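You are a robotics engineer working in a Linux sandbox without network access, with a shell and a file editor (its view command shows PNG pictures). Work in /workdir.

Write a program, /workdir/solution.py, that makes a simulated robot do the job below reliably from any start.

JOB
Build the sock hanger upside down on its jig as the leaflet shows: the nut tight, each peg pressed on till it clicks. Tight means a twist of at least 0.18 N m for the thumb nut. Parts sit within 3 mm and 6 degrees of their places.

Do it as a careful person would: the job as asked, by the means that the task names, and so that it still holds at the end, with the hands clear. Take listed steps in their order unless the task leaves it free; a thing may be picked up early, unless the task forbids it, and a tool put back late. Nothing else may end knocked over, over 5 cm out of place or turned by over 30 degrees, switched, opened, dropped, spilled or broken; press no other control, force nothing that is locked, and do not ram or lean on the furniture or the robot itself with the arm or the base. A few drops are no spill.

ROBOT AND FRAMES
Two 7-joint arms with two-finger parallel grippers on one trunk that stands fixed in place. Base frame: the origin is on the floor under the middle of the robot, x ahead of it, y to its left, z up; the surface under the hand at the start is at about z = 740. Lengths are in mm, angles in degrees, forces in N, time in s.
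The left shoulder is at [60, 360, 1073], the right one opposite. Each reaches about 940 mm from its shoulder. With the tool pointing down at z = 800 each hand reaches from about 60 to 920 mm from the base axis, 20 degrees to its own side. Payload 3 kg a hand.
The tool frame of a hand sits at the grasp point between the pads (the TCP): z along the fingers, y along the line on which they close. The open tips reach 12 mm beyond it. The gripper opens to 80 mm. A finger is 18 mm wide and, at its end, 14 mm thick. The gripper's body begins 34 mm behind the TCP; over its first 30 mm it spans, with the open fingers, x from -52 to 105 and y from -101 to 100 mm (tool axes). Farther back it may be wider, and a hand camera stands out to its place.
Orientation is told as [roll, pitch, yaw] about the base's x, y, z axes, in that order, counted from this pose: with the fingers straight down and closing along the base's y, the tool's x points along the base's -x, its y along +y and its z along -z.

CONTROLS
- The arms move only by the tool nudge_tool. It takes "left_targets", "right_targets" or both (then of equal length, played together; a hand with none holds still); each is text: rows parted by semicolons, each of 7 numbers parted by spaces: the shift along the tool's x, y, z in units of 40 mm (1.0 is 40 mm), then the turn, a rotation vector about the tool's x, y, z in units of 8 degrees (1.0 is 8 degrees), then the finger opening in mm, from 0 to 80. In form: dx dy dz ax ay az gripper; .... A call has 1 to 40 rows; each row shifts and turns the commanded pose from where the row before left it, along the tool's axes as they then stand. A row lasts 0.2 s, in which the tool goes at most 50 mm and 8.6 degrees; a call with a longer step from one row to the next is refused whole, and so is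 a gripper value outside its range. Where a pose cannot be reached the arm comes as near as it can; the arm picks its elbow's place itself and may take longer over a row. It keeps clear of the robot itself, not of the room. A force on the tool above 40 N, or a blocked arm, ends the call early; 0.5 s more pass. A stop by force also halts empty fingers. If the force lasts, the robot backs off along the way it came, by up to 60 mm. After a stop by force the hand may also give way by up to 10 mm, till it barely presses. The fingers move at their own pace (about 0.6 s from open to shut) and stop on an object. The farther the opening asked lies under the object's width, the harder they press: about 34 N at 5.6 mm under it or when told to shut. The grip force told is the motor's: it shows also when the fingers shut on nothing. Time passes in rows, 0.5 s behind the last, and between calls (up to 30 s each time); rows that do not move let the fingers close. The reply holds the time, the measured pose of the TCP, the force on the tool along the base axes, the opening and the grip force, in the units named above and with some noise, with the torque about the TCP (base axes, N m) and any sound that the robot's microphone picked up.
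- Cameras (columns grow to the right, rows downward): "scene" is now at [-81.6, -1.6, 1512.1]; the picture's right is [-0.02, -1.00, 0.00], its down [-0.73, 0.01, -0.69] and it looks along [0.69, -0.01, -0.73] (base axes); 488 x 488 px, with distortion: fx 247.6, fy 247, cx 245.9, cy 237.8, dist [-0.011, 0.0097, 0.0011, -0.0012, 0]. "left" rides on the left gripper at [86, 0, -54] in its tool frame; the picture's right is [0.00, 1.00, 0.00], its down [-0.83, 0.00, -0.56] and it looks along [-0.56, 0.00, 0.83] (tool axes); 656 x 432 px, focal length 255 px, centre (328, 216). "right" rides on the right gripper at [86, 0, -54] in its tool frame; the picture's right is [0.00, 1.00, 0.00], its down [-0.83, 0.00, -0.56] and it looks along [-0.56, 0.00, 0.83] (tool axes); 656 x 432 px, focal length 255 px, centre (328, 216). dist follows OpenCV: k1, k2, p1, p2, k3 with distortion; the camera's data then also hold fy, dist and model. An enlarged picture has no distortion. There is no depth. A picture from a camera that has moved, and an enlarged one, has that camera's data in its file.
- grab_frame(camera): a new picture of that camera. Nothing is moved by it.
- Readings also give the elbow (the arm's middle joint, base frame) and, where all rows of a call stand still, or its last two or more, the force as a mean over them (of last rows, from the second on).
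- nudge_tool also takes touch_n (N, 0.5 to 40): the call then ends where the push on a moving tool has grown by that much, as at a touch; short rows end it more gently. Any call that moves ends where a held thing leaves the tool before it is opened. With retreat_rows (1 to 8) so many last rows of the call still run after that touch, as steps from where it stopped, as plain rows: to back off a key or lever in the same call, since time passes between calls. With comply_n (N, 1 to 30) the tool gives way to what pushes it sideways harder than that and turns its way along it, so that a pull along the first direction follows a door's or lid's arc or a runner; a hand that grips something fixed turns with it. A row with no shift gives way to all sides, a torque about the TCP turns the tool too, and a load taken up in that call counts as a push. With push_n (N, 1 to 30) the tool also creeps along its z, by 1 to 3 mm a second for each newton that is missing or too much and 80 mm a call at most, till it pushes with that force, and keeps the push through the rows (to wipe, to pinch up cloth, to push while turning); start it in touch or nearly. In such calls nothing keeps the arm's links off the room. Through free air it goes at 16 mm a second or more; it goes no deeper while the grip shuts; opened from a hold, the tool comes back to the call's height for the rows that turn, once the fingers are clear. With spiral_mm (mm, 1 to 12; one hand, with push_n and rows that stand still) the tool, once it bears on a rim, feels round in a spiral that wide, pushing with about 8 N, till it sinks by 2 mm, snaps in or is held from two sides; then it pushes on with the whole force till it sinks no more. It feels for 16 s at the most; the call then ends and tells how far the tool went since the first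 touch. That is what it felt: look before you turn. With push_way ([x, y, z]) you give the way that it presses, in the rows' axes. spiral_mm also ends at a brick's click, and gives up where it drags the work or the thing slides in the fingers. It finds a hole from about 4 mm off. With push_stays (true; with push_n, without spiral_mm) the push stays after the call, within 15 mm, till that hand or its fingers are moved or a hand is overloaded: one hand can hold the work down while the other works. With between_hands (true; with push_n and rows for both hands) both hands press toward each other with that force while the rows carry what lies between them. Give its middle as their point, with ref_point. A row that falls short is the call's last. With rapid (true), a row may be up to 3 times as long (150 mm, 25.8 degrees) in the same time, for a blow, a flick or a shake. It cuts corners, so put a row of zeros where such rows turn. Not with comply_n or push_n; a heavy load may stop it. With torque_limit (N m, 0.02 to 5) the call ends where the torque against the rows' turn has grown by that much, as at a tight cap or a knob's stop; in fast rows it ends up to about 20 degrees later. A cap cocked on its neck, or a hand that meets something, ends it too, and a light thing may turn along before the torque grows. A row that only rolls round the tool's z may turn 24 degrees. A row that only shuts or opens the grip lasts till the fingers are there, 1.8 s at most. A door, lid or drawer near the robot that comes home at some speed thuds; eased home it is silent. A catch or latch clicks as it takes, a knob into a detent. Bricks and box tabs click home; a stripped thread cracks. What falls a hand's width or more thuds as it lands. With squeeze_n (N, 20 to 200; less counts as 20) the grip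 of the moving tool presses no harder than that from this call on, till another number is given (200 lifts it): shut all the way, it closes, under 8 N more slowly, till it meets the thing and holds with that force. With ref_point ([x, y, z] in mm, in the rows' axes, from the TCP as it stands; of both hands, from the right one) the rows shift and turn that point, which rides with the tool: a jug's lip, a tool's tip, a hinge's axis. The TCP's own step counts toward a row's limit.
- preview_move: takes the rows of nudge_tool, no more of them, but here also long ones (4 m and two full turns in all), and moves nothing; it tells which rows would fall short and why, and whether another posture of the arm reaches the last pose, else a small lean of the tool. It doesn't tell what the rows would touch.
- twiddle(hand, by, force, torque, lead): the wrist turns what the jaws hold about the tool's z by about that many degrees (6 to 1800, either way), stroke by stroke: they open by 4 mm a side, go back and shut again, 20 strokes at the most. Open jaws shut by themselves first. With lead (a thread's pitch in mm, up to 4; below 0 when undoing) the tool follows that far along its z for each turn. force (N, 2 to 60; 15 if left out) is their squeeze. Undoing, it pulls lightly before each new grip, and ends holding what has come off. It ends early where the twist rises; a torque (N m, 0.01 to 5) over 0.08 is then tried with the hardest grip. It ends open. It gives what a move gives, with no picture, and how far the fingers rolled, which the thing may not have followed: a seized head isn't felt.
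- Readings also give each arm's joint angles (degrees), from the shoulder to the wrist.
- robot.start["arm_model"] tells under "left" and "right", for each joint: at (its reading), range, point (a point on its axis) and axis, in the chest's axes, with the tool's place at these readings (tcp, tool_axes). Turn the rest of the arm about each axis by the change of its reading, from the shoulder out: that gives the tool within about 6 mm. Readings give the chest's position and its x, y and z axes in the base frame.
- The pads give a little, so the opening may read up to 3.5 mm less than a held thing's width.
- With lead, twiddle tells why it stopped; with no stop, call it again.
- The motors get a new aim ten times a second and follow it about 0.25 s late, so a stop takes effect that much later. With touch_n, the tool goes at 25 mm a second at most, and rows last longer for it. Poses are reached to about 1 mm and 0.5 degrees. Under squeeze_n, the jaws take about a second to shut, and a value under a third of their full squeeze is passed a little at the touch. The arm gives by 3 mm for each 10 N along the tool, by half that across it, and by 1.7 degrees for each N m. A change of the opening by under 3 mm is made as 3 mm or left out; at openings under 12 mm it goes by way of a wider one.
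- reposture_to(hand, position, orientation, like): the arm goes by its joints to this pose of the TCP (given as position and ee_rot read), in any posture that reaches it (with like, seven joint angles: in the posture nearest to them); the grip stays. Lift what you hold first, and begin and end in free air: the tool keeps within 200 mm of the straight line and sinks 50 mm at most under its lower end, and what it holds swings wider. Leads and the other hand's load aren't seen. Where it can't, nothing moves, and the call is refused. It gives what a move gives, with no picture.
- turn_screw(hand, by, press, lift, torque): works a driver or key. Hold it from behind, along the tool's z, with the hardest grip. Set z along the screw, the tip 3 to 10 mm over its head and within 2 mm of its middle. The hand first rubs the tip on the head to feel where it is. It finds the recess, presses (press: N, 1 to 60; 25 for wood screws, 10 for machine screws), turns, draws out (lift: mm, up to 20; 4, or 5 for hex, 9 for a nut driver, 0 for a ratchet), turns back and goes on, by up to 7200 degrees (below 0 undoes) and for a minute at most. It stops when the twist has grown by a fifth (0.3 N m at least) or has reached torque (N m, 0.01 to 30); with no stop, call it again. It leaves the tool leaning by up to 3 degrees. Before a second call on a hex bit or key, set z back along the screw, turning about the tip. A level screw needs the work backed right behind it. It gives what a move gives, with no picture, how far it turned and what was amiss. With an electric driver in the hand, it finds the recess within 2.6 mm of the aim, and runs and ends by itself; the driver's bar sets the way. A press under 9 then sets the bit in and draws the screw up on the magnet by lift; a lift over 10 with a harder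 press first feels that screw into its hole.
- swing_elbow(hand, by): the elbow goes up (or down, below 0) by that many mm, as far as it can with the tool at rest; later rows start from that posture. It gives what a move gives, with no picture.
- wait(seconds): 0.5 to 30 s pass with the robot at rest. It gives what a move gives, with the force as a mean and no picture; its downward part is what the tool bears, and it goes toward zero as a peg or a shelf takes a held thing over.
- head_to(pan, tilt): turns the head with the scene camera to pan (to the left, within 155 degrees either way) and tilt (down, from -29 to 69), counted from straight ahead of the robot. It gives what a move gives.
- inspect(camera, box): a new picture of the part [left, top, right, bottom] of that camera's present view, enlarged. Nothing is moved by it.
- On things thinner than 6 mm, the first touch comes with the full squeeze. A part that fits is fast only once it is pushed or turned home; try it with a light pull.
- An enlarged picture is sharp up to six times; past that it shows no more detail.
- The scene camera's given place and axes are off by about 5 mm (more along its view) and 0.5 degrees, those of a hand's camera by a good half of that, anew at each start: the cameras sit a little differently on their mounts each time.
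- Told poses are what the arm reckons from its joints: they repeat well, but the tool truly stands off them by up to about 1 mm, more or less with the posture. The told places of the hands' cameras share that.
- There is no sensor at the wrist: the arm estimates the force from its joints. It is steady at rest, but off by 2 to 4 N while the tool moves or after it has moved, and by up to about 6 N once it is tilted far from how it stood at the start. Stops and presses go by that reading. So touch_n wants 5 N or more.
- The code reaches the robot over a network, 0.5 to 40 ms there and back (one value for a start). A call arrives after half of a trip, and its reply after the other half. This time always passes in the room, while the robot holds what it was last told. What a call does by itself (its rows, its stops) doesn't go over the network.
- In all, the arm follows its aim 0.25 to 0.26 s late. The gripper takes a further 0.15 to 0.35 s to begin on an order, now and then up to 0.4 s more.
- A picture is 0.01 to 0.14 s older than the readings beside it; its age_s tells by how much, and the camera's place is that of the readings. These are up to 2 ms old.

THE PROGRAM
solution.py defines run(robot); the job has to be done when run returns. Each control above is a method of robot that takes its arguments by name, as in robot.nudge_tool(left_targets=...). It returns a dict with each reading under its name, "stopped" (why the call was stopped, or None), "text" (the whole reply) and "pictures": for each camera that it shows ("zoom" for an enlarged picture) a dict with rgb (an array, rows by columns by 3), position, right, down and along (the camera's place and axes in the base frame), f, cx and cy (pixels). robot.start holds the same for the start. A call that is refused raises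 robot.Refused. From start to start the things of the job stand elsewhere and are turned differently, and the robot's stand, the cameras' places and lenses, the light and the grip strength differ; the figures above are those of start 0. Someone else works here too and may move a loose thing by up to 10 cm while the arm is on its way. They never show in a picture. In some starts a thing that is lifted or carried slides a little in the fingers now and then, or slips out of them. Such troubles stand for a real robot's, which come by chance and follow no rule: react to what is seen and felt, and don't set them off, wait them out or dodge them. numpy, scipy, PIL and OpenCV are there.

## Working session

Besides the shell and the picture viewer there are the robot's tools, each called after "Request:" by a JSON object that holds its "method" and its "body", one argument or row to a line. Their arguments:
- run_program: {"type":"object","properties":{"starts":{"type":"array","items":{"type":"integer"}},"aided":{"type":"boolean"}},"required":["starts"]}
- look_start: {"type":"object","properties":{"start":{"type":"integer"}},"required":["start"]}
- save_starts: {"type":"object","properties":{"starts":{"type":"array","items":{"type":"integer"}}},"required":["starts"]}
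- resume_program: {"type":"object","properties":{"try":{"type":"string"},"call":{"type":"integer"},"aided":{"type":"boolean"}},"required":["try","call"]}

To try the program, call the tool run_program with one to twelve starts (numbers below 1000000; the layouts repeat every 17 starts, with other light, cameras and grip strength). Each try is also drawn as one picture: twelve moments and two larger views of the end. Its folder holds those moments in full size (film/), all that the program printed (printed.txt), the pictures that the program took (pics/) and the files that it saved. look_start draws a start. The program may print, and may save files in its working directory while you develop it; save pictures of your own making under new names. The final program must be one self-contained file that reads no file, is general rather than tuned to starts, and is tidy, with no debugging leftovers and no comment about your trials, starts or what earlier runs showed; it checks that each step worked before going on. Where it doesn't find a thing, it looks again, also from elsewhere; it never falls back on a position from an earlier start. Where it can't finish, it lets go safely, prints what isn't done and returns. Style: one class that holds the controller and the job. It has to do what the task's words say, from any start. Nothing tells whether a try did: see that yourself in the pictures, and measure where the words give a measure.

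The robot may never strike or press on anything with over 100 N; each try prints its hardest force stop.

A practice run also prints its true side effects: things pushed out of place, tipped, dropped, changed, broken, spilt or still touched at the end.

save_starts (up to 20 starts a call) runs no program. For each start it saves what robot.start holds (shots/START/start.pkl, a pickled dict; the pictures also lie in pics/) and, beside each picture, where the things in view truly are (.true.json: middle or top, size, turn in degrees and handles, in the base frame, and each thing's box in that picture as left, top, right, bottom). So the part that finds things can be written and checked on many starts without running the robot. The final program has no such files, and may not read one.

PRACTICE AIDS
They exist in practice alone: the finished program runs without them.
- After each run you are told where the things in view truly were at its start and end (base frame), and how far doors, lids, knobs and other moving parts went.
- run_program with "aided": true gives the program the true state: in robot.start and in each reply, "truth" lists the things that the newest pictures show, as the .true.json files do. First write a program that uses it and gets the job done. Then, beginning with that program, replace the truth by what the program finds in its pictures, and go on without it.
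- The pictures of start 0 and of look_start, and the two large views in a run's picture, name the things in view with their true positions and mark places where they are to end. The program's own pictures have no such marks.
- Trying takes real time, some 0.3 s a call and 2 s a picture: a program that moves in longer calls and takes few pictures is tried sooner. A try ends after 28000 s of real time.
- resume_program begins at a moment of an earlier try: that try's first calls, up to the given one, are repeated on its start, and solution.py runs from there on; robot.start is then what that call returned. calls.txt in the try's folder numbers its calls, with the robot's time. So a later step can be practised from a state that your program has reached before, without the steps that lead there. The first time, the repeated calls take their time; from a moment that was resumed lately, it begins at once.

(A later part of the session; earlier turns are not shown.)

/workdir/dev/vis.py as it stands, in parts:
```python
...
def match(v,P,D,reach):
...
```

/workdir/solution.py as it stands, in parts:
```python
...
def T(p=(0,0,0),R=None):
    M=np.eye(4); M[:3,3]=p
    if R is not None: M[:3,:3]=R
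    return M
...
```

View /tmp/m.png

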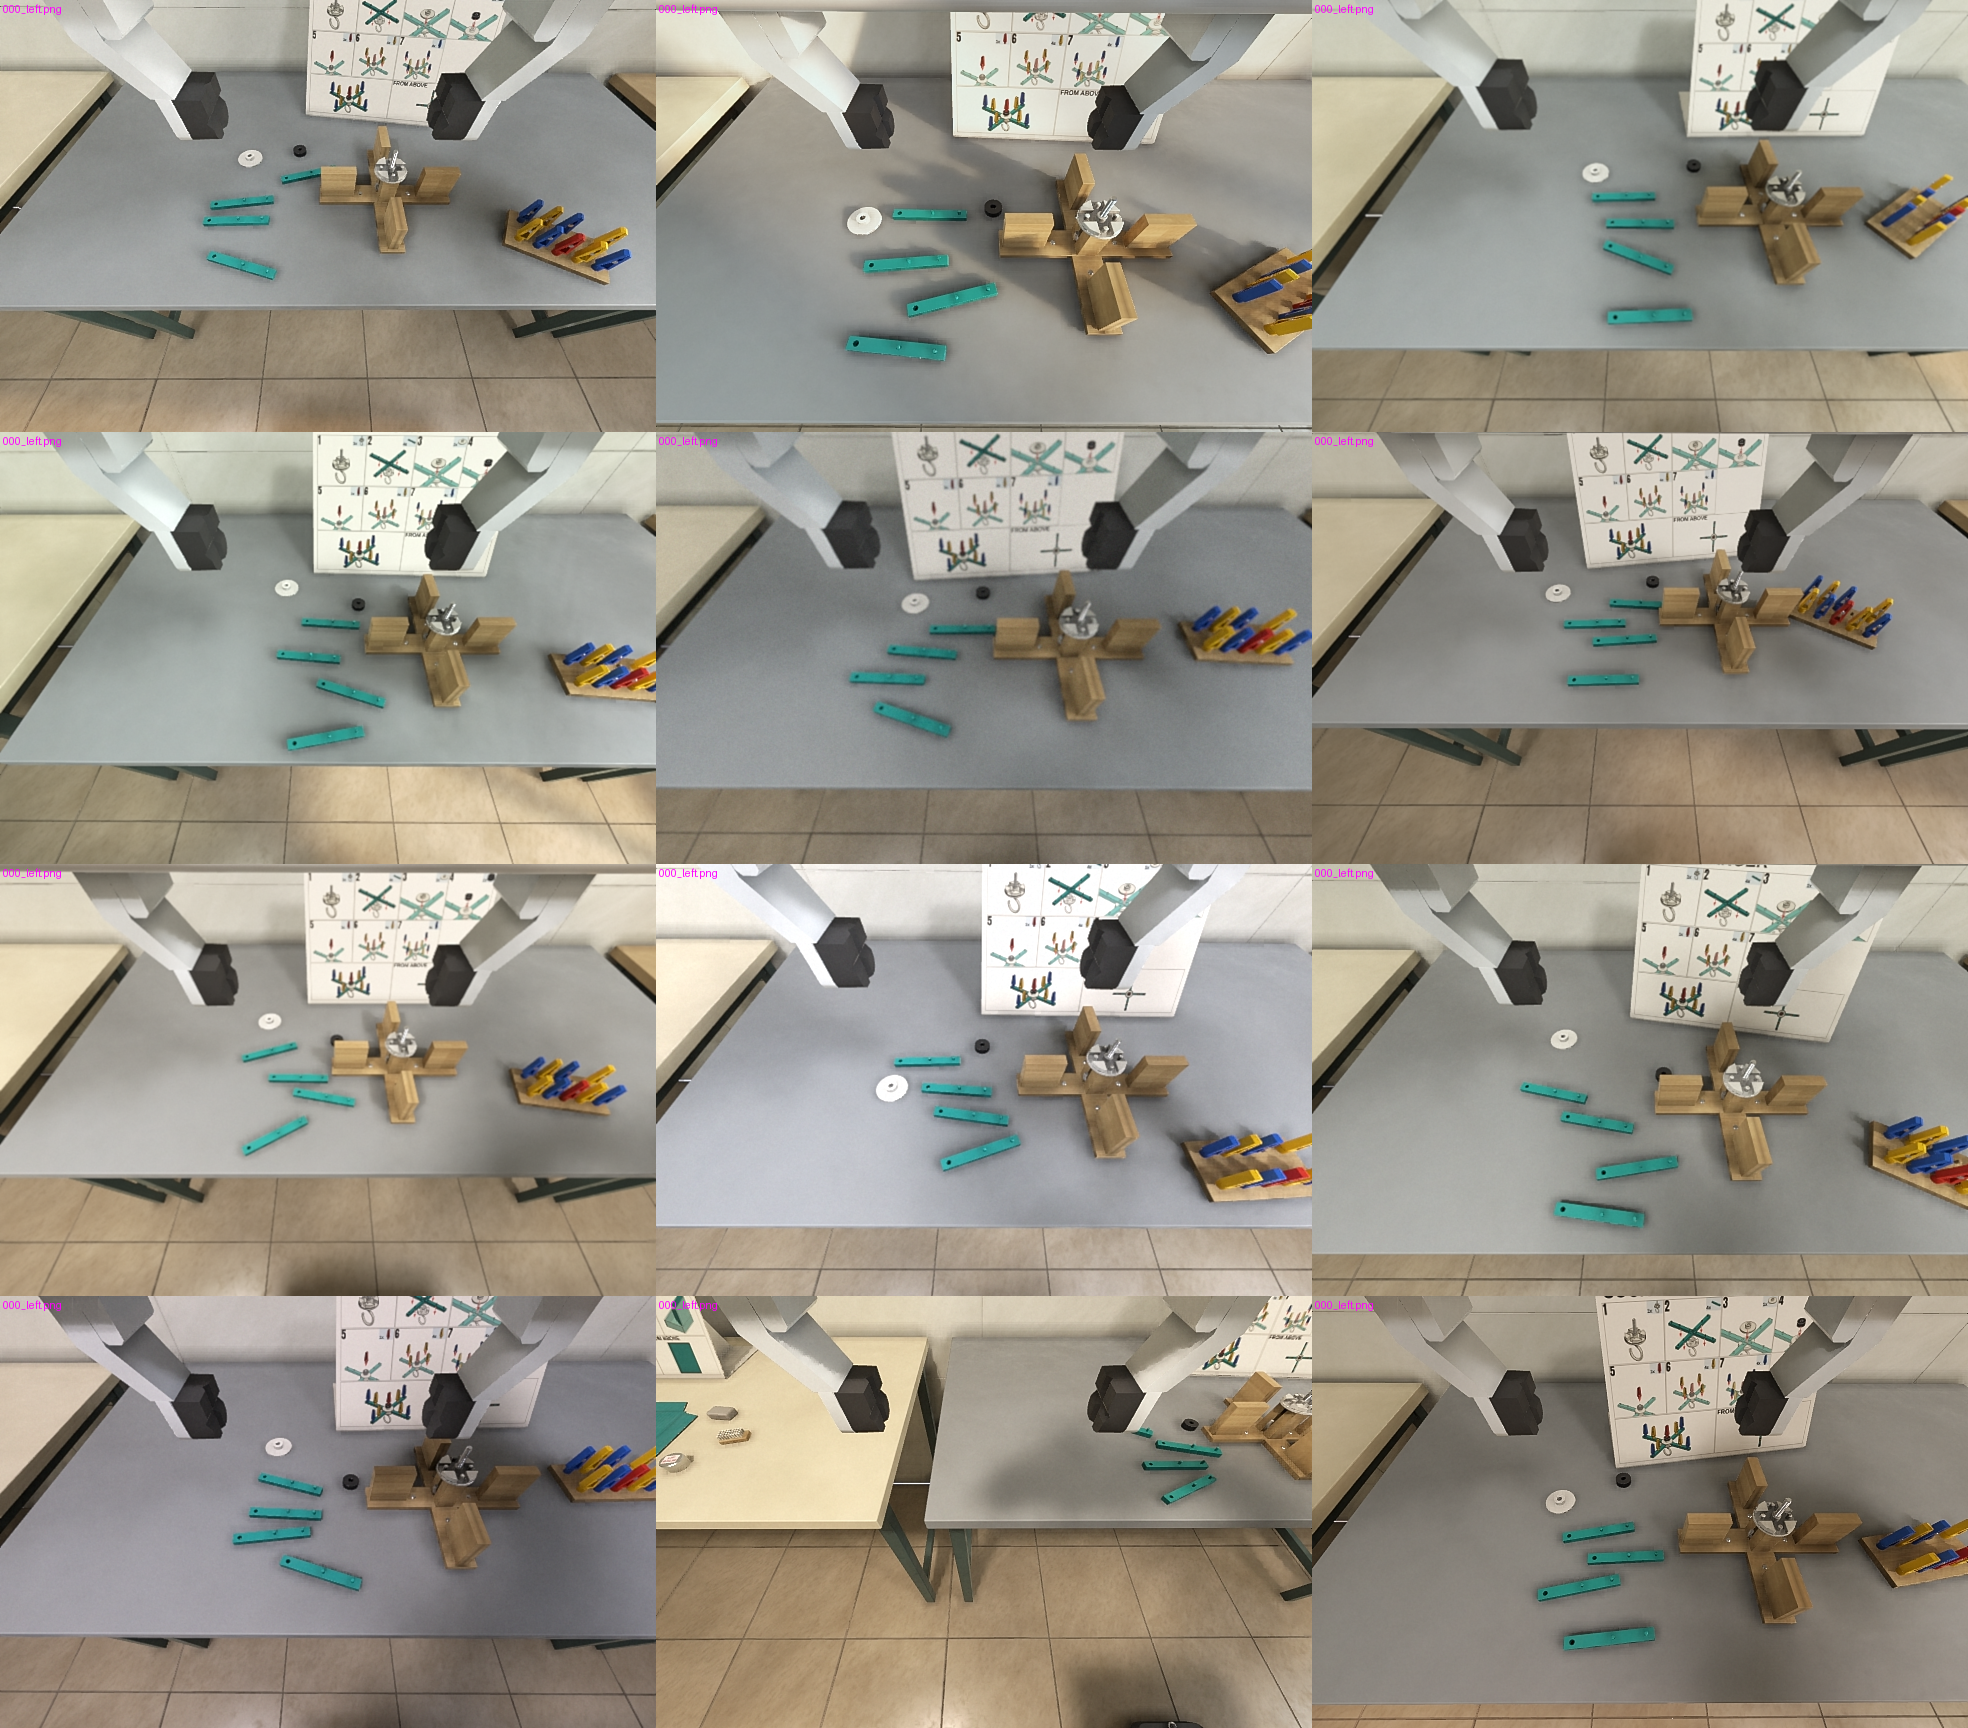

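```bash
mkdir -p /workdir/src; cd /workdir/src; cat > a_head.py <<'EOF'
"""Builds the sock hanger upside down on its jig, in the order of the leaflet.

Parts are found by their colours and measured by fitting their edges in the hand cameras'
pictures. Poses are 4 x 4 matrices in the base frame; lengths are in mm, angles in degrees.
"""
from types import SimpleNamespace

import cv2
import numpy as np
from numpy.linalg import inv, norm
from scipy.ndimage import gaussian_filter1d
from scipy.optimize import least_squares
from scipy.spatial import ConvexHull
from scipy.spatial.transform import Rotation

TABLE = 740.0
HANDS = ('left', 'right')
PEGS = ('red', 'yellow', 'blue')
DOWN = np.diag([-1.0, 1.0, -1.0, 1.0])


def at(x=0.0, y=0.0, z=0.0):
    pose = np.eye(4)
    pose[:3, 3] = x, y, z
    return pose


def offset(step):
    """The pose for a shift and a rotation vector, six numbers in all."""
    pose = at(*step[:3])
    pose[:3, :3] = cv2.Rodrigues(np.radians(np.array(step[3:], float)))[0]
    return pose


def turn(axis, angle):
    return offset([0, 0, 0] + [angle * (axis == name) for name in 'xyz'])


def spin(pose):
    return Rotation.from_matrix(pose[:3, :3]).as_rotvec(degrees=True)


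def slant(pose):
    """The angle between a pose's z axis and the vertical."""
    return np.degrees(np.arccos(np.clip(pose[2, 2], -1, 1)))


def carry(pose, points):
    return np.asarray(points, float) @ pose[:3, :3].T + pose[:3, 3]


def tool(x, y, z, side, lean=0.0):
    """A tool pose with the camera toward azimuth `side` and the fingers leaning that way."""
    return at(x, y, z) @ turn('z', side + 180) @ DOWN @ turn('y', lean)


def block(x0, x1, y0, y1, z0, z1):
    return np.array([[x, y, z] for x in (x0, x1) for y in (y0, y1) for z in (z0, z1)], float)


def lathe(*profile, x=0.0, y=0.0, sides=24):
    """Rings round a vertical axis, one for each (radius, height)."""
    a = np.arange(sides) * 2 * np.pi / sides
    return np.vstack([np.c_[x + r * np.cos(a), y + r * np.sin(a), np.full(sides, z)] for r, z in profile])


def shape(solids=(), holes=(), lines=(), pitch=1.2):
    """Convex solids with samples along their edges.

    A sample holds its place, the edge's direction, the normals of the two faces that meet
    there, and whether the edge is sharp; a blunt edge shows only on the outline.
    """
    edges, planes, up = [], [], np.array([0.0, 0.0, 1.0])
    for solid in solids:
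        hull = ConvexHull(solid)
        normals = hull.equations[:, :3]
        planes.append(np.unique(hull.equations.round(5), axis=0))
        for i, (corners, neighbours) in enumerate(zip(hull.simplices, hull.neighbors)):
            for k, j in enumerate(neighbours):
                flatness = normals[i] @ normals[j]
                if j > i and flatness < 0.99999:
                    edges.append((*solid[np.delete(corners, k)], normals[i], normals[j], flatness < 0.85))
    edges += [(a, b, up, up, True) for rim in holes for a, b in zip(rim, np.roll(rim, 1, 0))]
    edges += [(np.array(a), np.array(b), normal, normal, True) for a, b, normal in lines]
    samples = []
    for a, b, *faces in edges:
        count = max(1, round(norm(b - a) / pitch))
        samples += [np.hstack([a + (b - a) * (i + 0.5) / count, (b - a) / norm(b - a), *faces]) for i in range(count)]
    return SimpleNamespace(solids=list(solids), planes=planes, edges=np.array(samples))


def hanger_shapes():
    """Every thing of the job in its own frame: z up as built, the origin under its middle."""
    quarters = [turn('z', angle) for angle in (0, 90, 180, 270)]
    wedge = np.array([[x, y, z] for x, y in ((8.65, 8.65), (26.8, 8.65), (20, 20), (8.65, 26.8)) for z in (0, 7.1)])
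    pin = lathe((3, 0), (3, 8), (2, 9), x=19, sides=12)
    bolt = lathe((4, 8.5), (4, 44), (2.8, 45.5))
    peg_body = np.array([[sx * half, sy * 5.7, z] for half, z in ((9.05, 12), (4.5, 55.7), (1, 57.4))
                         for sx in (-1, 1) for sy in (-1, 1)])
    peg = shape([lathe((6.5, 0), (6.5, 12)), peg_body])
    return {
        'jig': shape([block(-130, 130, -22, 22, 0, 8), block(-22, 22, -130, 130, 0, 8), block(-15, 15, -22, 22, 8, 72)]
                     + [carry(q, block(62, 126, -9, 9, 8, 75.5)) for q in quarters], pitch=3),
        'hub': shape([lathe((29, -3.5), (29, 0)), lathe((6.5, 0), (6.5, 8.5)), bolt]
                     + [carry(q, solid) for q in quarters for solid in (wedge, pin)]),
        'board': shape([block(-80, 80, -42, 42, 0, 10)], pitch=3),
        'arm': shape([block(-61, 61, -8, 8, 0, 10)]
                     + [lathe((2.45, 10), (2.45, 17.3), (1.8, 18), x=x, sides=12) for x in (5, 49)],
                     [lathe((3.55, 10), x=-50)]),
        'disc': shape([lathe((26.7, 0), (26.7, 3), sides=48), lathe((10, 3), (10, 12))], [lathe((4.6, 12))]),
        'nut': shape([lathe((14.6, 0), (14.6, 12), sides=36)], [lathe((4.9, 12))]),
        **{colour: peg for colour in PEGS},
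    }


def hand_boxes(opening):
    """Boxes round the fingers, body, camera and flange, as (low corner, high corner) in the tool frame."""
    gap = opening / 2
    boxes = [((-20, -100, -50), (20, 100, -34)), ((-32, -100, -100), (32, 100, -50)),
             ((-52, -16, -84), (-30, 16, -47)), ((70, -14, -72), (104, 14, -38)),
             ((20, -14, -100), (80, 14, -62)), ((-46, -46, -260), (46, 46, -100))]
    for x, near, far, z0, z1 in ((8.8, 0, 14.4, -6, 8), (5.5, 0, 14.4, 8, 12), (10, 5, 23, -18, -6),
                                 (11, 10, 34, -34, -18)):
        boxes += [((-x, gap + near, z0), (x, gap + far, z1)), ((-x, -gap - far, z0), (x, -gap - near, z1))]
    return np.array(boxes, float)


EOF
cat > b_motion.py <<'EOF'
class HangerBuilder:
    """Controls the two arms and their cameras, and does the job with them."""

    def __init__(self, robot):
        self.robot = robot
        self.state = robot.start
        self.arms = robot.start['arm_model']
        self.chest = np.array(robot.start['chest position'], float)
        self.shapes = hanger_shapes()
        self.opening = {hand: 80.0 for hand in HANDS}
        self.lens = {hand: robot.start['pictures'][hand] for hand in HANDS}
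        self.mount = {hand: inv(self.tcp(hand)) @ self.camera_pose(self.lens[hand]) for hand in HANDS}
        self.calibrated = set()
        self.parked = set()
        self.loose = []
        self.built = []
        self.jig = self.hub = self.held = None

    # ---- kinematics

    def tcp(self, hand):
        pose = at(*self.state[hand + '_position'])
        pose[:3, :3] = Rotation.from_euler('xyz', self.state[hand + '_ee_rot'], degrees=True).as_matrix()
        return pose @ DOWN

    def shoulder(self, hand):
        return self.chest + self.arms[hand]['point'][0]

    def bearing(self, hand, point):
        x, y = np.array(point[:2]) - self.shoulder(hand)[:2]
        return np.degrees(np.arctan2(y, x))

    def forward(self, hand, angles):
        arm, pose = self.arms[hand], at(*self.chest)
        for axis, point, zero, angle in zip(arm['axis'], arm['point'], arm['at'], angles):
            joint = offset([0, 0, 0, *np.array(axis) / norm(axis) * (angle - zero)])
            joint[:3, 3] = point - joint[:3, :3] @ point
            pose = pose @ joint
        end = at(*arm['tcp'])
        end[:3, :3] = Rotation.from_matrix(np.array(arm['tool_axes']).T).as_matrix()
        return pose @ end

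    def stretch(self, hand, pose):
        """The reach to spare at a tool pose, the last joint's rough angle, and the wrist's place."""
        x, y, z = carry(inv(pose), self.shoulder(hand)) + [0, 0, 207]
        spare = 719.4 - np.hypot(z, np.hypot(x, y) - 88)
        roll = np.degrees(np.arctan2(-y, x)) * (1 if hand == 'right' else -1)
        wrist = carry(pose, [*88 * np.array([x, y]) / np.hypot(x, y), -207])
        return spare, (roll + 225) % 360 - 225, wrist

    def posture(self, hand, pose):
        """Joint angles for a tool pose with the elbow up, and by how much they miss it."""
        limits = np.array(self.arms[hand]['range'], float) + [4, -4]
        limits[3, 0] = 30
        heading = self.bearing(hand, pose[:3, 3]) * (1 if hand == 'right' else -1)
        guess = np.clip([heading, 45, 0, 80, 0, 55, self.stretch(hand, pose)[1]], limits[:, 0] + 1, limits[:, 1] - 1)

        def error(angles):
            miss = inv(pose) @ self.forward(hand, angles)
            return np.r_[miss[:3, 3], 300 * cv2.Rodrigues(miss[:3, :3])[0].ravel(), 0.003 * angles[2]]

        result = least_squares(error, guess, bounds=limits.T, max_nfev=60)
        return result.x, norm(result.fun[:6])

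    def within_reach(self, hand, pose):
        """The pose, drawn toward the shoulder as far as the arm's length asks."""
        back = -turn('z', self.bearing(hand, pose[:3, 3]))[:3, 0]
        for _ in range(200):
            if self.stretch(hand, pose)[0] > 4:
                break
            pose = at(*2 * back) @ pose
        return pose

    # ---- motion

    def move(self, hand, *poses, pace=45.0, rest=0, **options):
        """Take the tool along straight lines through the poses; tell whether a touch ended the move."""
        here, steps = self.tcp(hand), []
        for pose in poses:
            leg = inv(here) @ pose
            count = int(max(norm(leg[:3, 3]) / pace, norm(spin(leg)) / 8.2)) + 1
            for i in range(count):
                axes = offset([0, 0, 0, *spin(leg) * i / count])[:3, :3]
                steps.append([*axes.T @ leg[:3, 3] / count / 40, *spin(leg) / count / 8])
            here = pose
        rows = [' '.join('%.5f' % value for value in [*step, self.opening[hand]]) for step in steps + [[0] * 6] * rest]
        for first in range(0, len(rows), 40):
            self.state = self.robot.nudge_tool(**{hand + '_targets': ';'.join(rows[first:first + 40])}, **options)
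            stop = self.state['stopped'] or ''
            if self.held and ('left the tool' in stop or self.state[hand + '_grip_width'] < self.held.width - 5):
                kind, self.held = self.held.kind, None
                raise RuntimeError('the %s slipped out of the fingers' % self.title(kind))
            if any('out of reach' in key for key in self.state):
                raise RuntimeError('the %s arm fell short of a pose' % hand)
            if stop and not options:
                raise RuntimeError('the %s arm was stopped: %s' % (hand, stop))
            if stop:
                return True
        return False

    def grip(self, hand, opening):
        self.opening[hand] = opening
        self.move(hand, rest=1)
        return self.state[hand + '_grip_width']

    def safe(self, hand, pose):
        """The pose, raised till the hand and its load pass over all that stands on the table."""
        points = self.corners(hand_boxes(80))
        if self.held:
            points = np.vstack([points, carry(self.held.in_hand, np.vstack(self.shapes[self.held.kind].solids))])
        top = max([TABLE + 121] + [self.cloud(thing)[:, 2].max() for thing in self.built + self.loose])
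        return self.within_reach(hand, at(z=max(0, top + 22 - carry(pose, points)[:, 2].min())) @ pose)

    def travel(self, hand, goal, opening=None):
        """Go up, across on a path that suits the joints, and down to the goal."""
        for other in set(HANDS) - {hand} - self.parked:
            self.park(other)
        self.parked.discard(hand)
        start, end = self.safe(hand, self.tcp(hand)), self.safe(hand, goal)
        if start[2, 3] > self.tcp(hand)[2, 3] + 1:
            self.move(hand, start)
        if opening is not None:
            self.opening[hand] = opening
        first, last = np.array(self.state[hand + '_joint angles']), self.posture(hand, end)[0]
        count = int(np.abs(last - first).max() / 7) + 2
        path = [self.safe(hand, self.forward(hand, first + (last - first) * i / count)) for i in range(1, count)]
        self.move(hand, *path, end)
        self.move(hand, goal, pace=30, rest=2)

    def park(self, hand):
        others, self.parked = self.parked, set(HANDS)
        self.travel(hand, tool(430, 430 if hand == 'left' else -430, 1050, 180), 80)
        self.parked = others | {hand}

    @staticmethod
    def corners(boxes):
        return np.vstack([block(*box.T.ravel()) for box in boxes])

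    def cloud(self, thing):
        return carry(thing.pose, self.shapes[thing.kind].edges[::2, :3])

    @staticmethod
    def title(kind):
        return kind + ' peg' if kind in PEGS else kind

EOF
cat > c_camera.py <<'EOF'
    # ---- pictures and edge fitting

    @staticmethod
    def camera_pose(picture):
        pose = at(*picture['position'])
        pose[:3, :3] = Rotation.from_matrix(np.c_[picture['right'], picture['down'], picture['along']]).as_matrix()
        return pose

    def view(self, hand, picture=None, pose=None):
        """A hand camera's view from a tool pose: that of a picture, or just its geometry."""
        pose = self.tcp(hand) if pose is None else pose
        data = picture or self.lens[hand]
        return SimpleNamespace(
            pose=pose @ self.mount[hand], f=data['f'], centre=np.array([data['cx'], data['cy']]) - 0.5,
            size=np.array(data['rgb'].shape[1::-1]), fingers=[(self.fingers(self.state[hand + '_grip_width']), pose)],
            image=picture and cv2.GaussianBlur(picture['rgb'].astype(np.float32), (0, 0), 0.7))

    @staticmethod
    def fingers(width):
        """The two fingers, a little enlarged, as things that hide what lies behind them."""
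        pad = block(-9.8, 9.8, -0.5, 15.5, -6.5, 12.5)
        shank = np.vstack([block(-10, 10, 4, 16, -7, -6), block(-15, 15, 18, 42, -46, -45)])
        return shape([(solid + [0, width / 2, 0]) * [1, side, 1] for solid in (pad, shank) for side in (1, -1)], pitch=99)

    def photo(self, hand, points=None):
        """A new view of the hand's camera, enlarged on the points if there are any."""
        if points is None:
            return self.view(hand, self.robot.grab_frame(camera=hand)['pictures'][hand])
        whole = self.view(hand)
        pixels = self.project(whole, points).clip(0, whole.size)
        half = whole.size / 2 * np.clip(((np.ptp(pixels, axis=0) + 36) / whole.size).max(), 0.22, 1)
        middle = np.clip((pixels.min(0) + pixels.max(0)) / 2, half, whole.size - half)
        box = [int(value) for value in (*(middle - half), *(middle + half))]
        return self.view(hand, self.robot.inspect(camera=hand, box=box)['pictures']['zoom'])

    def calibrate(self, hand):
        """Correct where the camera sits on the hand from the edges of the wide open pads."""
        gap, lines = self.state[hand + '_grip_width'] / 2, []
        for side in (1, -1):
            lines += [((8.8, side * (gap + 9.6), -4.5), (8.8, side * (gap + 9.6), 6), (1, 0, 0)),
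                      ((8.8, side * (gap + 2.5), 9.55), (8.8, side * (gap + 8), 9.55), (1, 0, 0)),
                      ((-8.8, side * (gap + 3), -5.7), (-8.8, side * (gap + 8.5), -5.7), (0, 0, -1))]
        to_camera = inv(self.mount[hand])
        pads = shape(lines=[(*carry(to_camera, ends), to_camera[:3, :3] @ normal) for *ends, normal in lines], pitch=0.3)
        views = [self.photo(hand, carry(self.tcp(hand), [[0, side * (gap + 4), 3]])) for side in (1, -1)]
        for view in views:
            view.pose = np.eye(4)
        error, share, _ = self.fit(views, pads, np.eye(4), (2, 2, 2, 0.2, 0.2, 0.2), 5)
        if share > 0.6:
            self.mount[hand] = self.mount[hand] @ inv(error)
            self.calibrated.add(hand)

    @staticmethod
    def project(view, points):
        points = carry(inv(view.pose), points)
        return view.centre + view.f * points[..., :2] / np.maximum(points[..., 2:], 1)

    @staticmethod
    def ground(view, pixels, height):
        """Where the rays through these pixels meet a level plane."""
        flat = (np.asarray(pixels, float) - view.centre) / view.f
        rays = np.concatenate([flat, np.ones_like(flat[..., :1])], -1) @ view.pose[:3, :3].T
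        return view.pose[:3, 3] + rays * (height - view.pose[2, 3]) / np.minimum(rays[..., 2:], -1e-3)

    @staticmethod
    def behind(points, eye, form):
        """Which points the solids of a shape hide from the eye, all in the shape's frame."""
        distance = norm(eye - points, axis=1)
        rays, hidden = (eye - points) / distance[:, None], np.zeros(len(points), bool)
        for planes in form.planes:
            rate = rays @ planes[:, :3].T
            crossing = -(points @ planes[:, :3].T + planes[:, 3] + 0.02) / np.where(abs(rate) < 1e-9, 1e-9, rate)
            enter = np.where(rate < 0, crossing, 0.05).max(1).clip(0.05)
            hidden |= enter < np.minimum(np.where(rate >= 0, crossing, np.inf).min(1), distance)
        return hidden

    def visible(self, view, form, pose, screens=()):
        """The edge samples of a shape that the view should show; screens are (shape, pose) of other things."""
        edges = form.edges
        sight = carry(inv(pose), view.pose[:3, 3]) - edges[:, :3]
        one, other = (sight * edges[:, 6:9]).sum(1) > 0, (sight * edges[:, 9:12]).sum(1) > 0
        pixels = self.project(view, carry(pose, edges[:, :3]))
        framed = ((pixels > 4) & (pixels < view.size - 5)).all(1)
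        edges = edges[framed & np.where(edges[:, 12] > 0, one | other, one != other)]
        for screen, place in [(form, pose), *screens]:
            points = carry(inv(place) @ pose, edges[:, :3])
            edges = edges[~self.behind(points, carry(inv(place), view.pose[:3, 3]), screen)]
        return edges

    def across(self, view, edges, pose):
        """The pixels of edge samples and the directions across the edges there."""
        pixels = self.project(view, carry(pose, edges[:, :3]))
        along = self.project(view, carry(pose, edges[:, :3] + 0.1 * edges[:, 3:6])) - pixels
        return pixels, along[:, ::-1] * [1, -1] / (norm(along, axis=1, keepdims=True) + 1e-9)

    @staticmethod
    def sample(image, pixels):
        pixels = pixels.astype(np.float32)
        return cv2.remap(image, pixels[..., 0], pixels[..., 1], cv2.INTER_LINEAR, borderMode=cv2.BORDER_REPLICATE)

    def best_shift(self, view, pixels, normals, reach):
        """Move all samples together onto the picture's edges."""
        step = max(1.0, reach / 20)
        image = cv2.GaussianBlur(view.image, (0, 0), 0.7 * step)
        line = np.arange(-int(reach / step), int(reach / step) + 1) * step
        shifts = np.stack(np.meshgrid(line, line), -1).reshape(-1, 2)
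        few = slice(None, None, max(1, len(pixels) // 200))
        slope = sum(self.sample(cv2.Sobel(image, cv2.CV_32F, 1 - axis, axis) * step / 8, pixels[few, None] + shifts)
                    * normals[few, axis, None, None] for axis in (0, 1))
        score = np.sqrt(norm(slope, axis=2).clip(0, 40)).mean(0) * (1 - 0.15 * (shifts ** 2).sum(1) / reach ** 2)
        return pixels + shifts[score.argmax()], np.ones(len(pixels))

    def nearest_edges(self, view, pixels, normals, reach):
        """Move each sample onto the strongest edge near it; also give the trust in that edge."""
        line = np.arange(-reach - 2, reach + 2.01, 0.5)
        grid = pixels[:, None] + normals[:, None] * line[:, None]
        profile = sum(self.sample(view.image, grid + aside * normals[:, None, ::-1] * [1, -1])
                      for aside in (-1.5, 0, 1.5)) / 3
        slope = 2 * norm(gaussian_filter1d(profile, 1.2, axis=1, order=1), axis=2)
        peaks = (slope[:, 1:-1] > slope[:, :-2]) & (slope[:, 1:-1] >= slope[:, 2:])
        score = peaks * np.sqrt(slope[:, 1:-1]) * np.exp(-(line[1:-1] / reach) ** 2)
        best = score.argmax(1) + 1
        before, peak, after = (slope[np.arange(len(pixels)), best + k] for k in (-1, 0, 1))
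        distance = line[best] + (0.25 * (before - after) / np.minimum(before - 2 * peak + after, -1e-6)).clip(-0.5, 0.5)
        return pixels + normals * distance[:, None], np.clip((peak - 2) / 8, 0, 1) * (score.max(1) > 0)

    def fit(self, views, form, pose, leeway, search, screens=()):
        """Fit a shape's edges to pictures, starting up to `search` mm off.

        The leeway tells how freely the shape may shift and turn along its own axes. Returned are
        the pose, the share of the visible edge samples that were found, and their number.
        """
        leeway, step = np.array(leeway, float) + 1e-6, np.zeros(6)
        for stage, distance in enumerate((search, 2.0, 1.2, 0.7, 0.5, 0.4)):
            now, matches = pose @ offset(step), []
            for view in views:
                edges = self.visible(view, form, now, screens)
                if len(edges) >= 10:
                    reach = max(2.0, distance * view.f / np.median(carry(inv(view.pose) @ now, edges[:, :3])[:, 2]))
                    pixels, normals = self.across(view, edges, now)
                    found, trust = (self.nearest_edges if stage else self.best_shift)(view, pixels, normals, reach)
                    tolerance = np.full(len(edges), max(0.6, reach / 4) if stage else 50.0)
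                    matches.append((view, edges[:, :3], found, normals, trust, tolerance))
            if not matches:
                return pose, 0.0, 0
            trust, tolerance = (np.concatenate([match[k] for match in matches]) for k in (4, 5))

            def misses(trial):
                return np.concatenate([((self.project(seen, carry(pose @ offset(trial), points)) - goal) * way).sum(1)
                                       for seen, points, goal, way, *_ in matches])

            for _ in range(4):
                miss = misses(step)
                slopes = np.array([(misses(step + tiny) - miss) / 0.01 for tiny in np.eye(6) * 0.01]).T
                weights = trust / (1 + (miss / tolerance) ** 2) / (3.0 if stage else 30.0) ** 2
                step = step - np.linalg.solve(slopes.T @ (slopes * weights[:, None]) + np.diag(leeway ** -2),
                                              slopes.T @ (weights * miss) + step / leeway ** 2)
        return pose @ offset(step), np.mean(trust * (abs(miss) < 2 * tolerance)), len(miss)

EOF
cat > t_collect.py <<'EOF'

def run(robot):
    import pickle
    b=HangerBuilder(robot); log=[]
    photo=b.photo
    def ph(hand,points=None):
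        v=photo(hand,points); return v
    for hand,x,y in [('right',750,-20),('right',750,-290),('left',750,220)]:
        az=b.bearing(hand,(x,y))
        b.travel(hand,b.within_reach(hand,at(x,y,TABLE+215)@turn('z',az)@tool(-47,0,0,0,30)),80)
        if hand not in b.calibrated:
            m=b.mount[hand].copy(); b.calibrate(hand); d=inv(m)@b.mount[hand]; print('cal',hand,hand in b.calibrated,d[:3,3].round(1),spin(d).round(2))
        r=robot.grab_frame(camera=hand)
        v=b.view(hand,r['pictures'][hand]); v.image=None
        log.append(dict(hand=hand,state=b.state,pic=r['pictures'][hand],mount=b.mount[hand],truth=r.get('truth')))
    pickle.dump(dict(start=robot.start,log=log),open('log.pkl','wb'))
EOF
cat a_head.py b_motion.py c_camera.py t_collect.py > ../solution.py; cd ..; python3 -c "
import solution,time
t=time.time(); s=solution.hanger_shapes(); print(time.time()-t,{k:len(v.edges) for k,v in s.items()})
t=time.time(); solution.HangerBuilder.fingers(30); print(time.time()-t)"
```

```text
0.08651947975158691 {'jig': 1808, 'hub': 2456, 'board': 336, 'arm': 756, 'disc': 696, 'nut': 528, 'red': 542, 'yellow': 542, 'blue': 542}
0.002286672592163086
```

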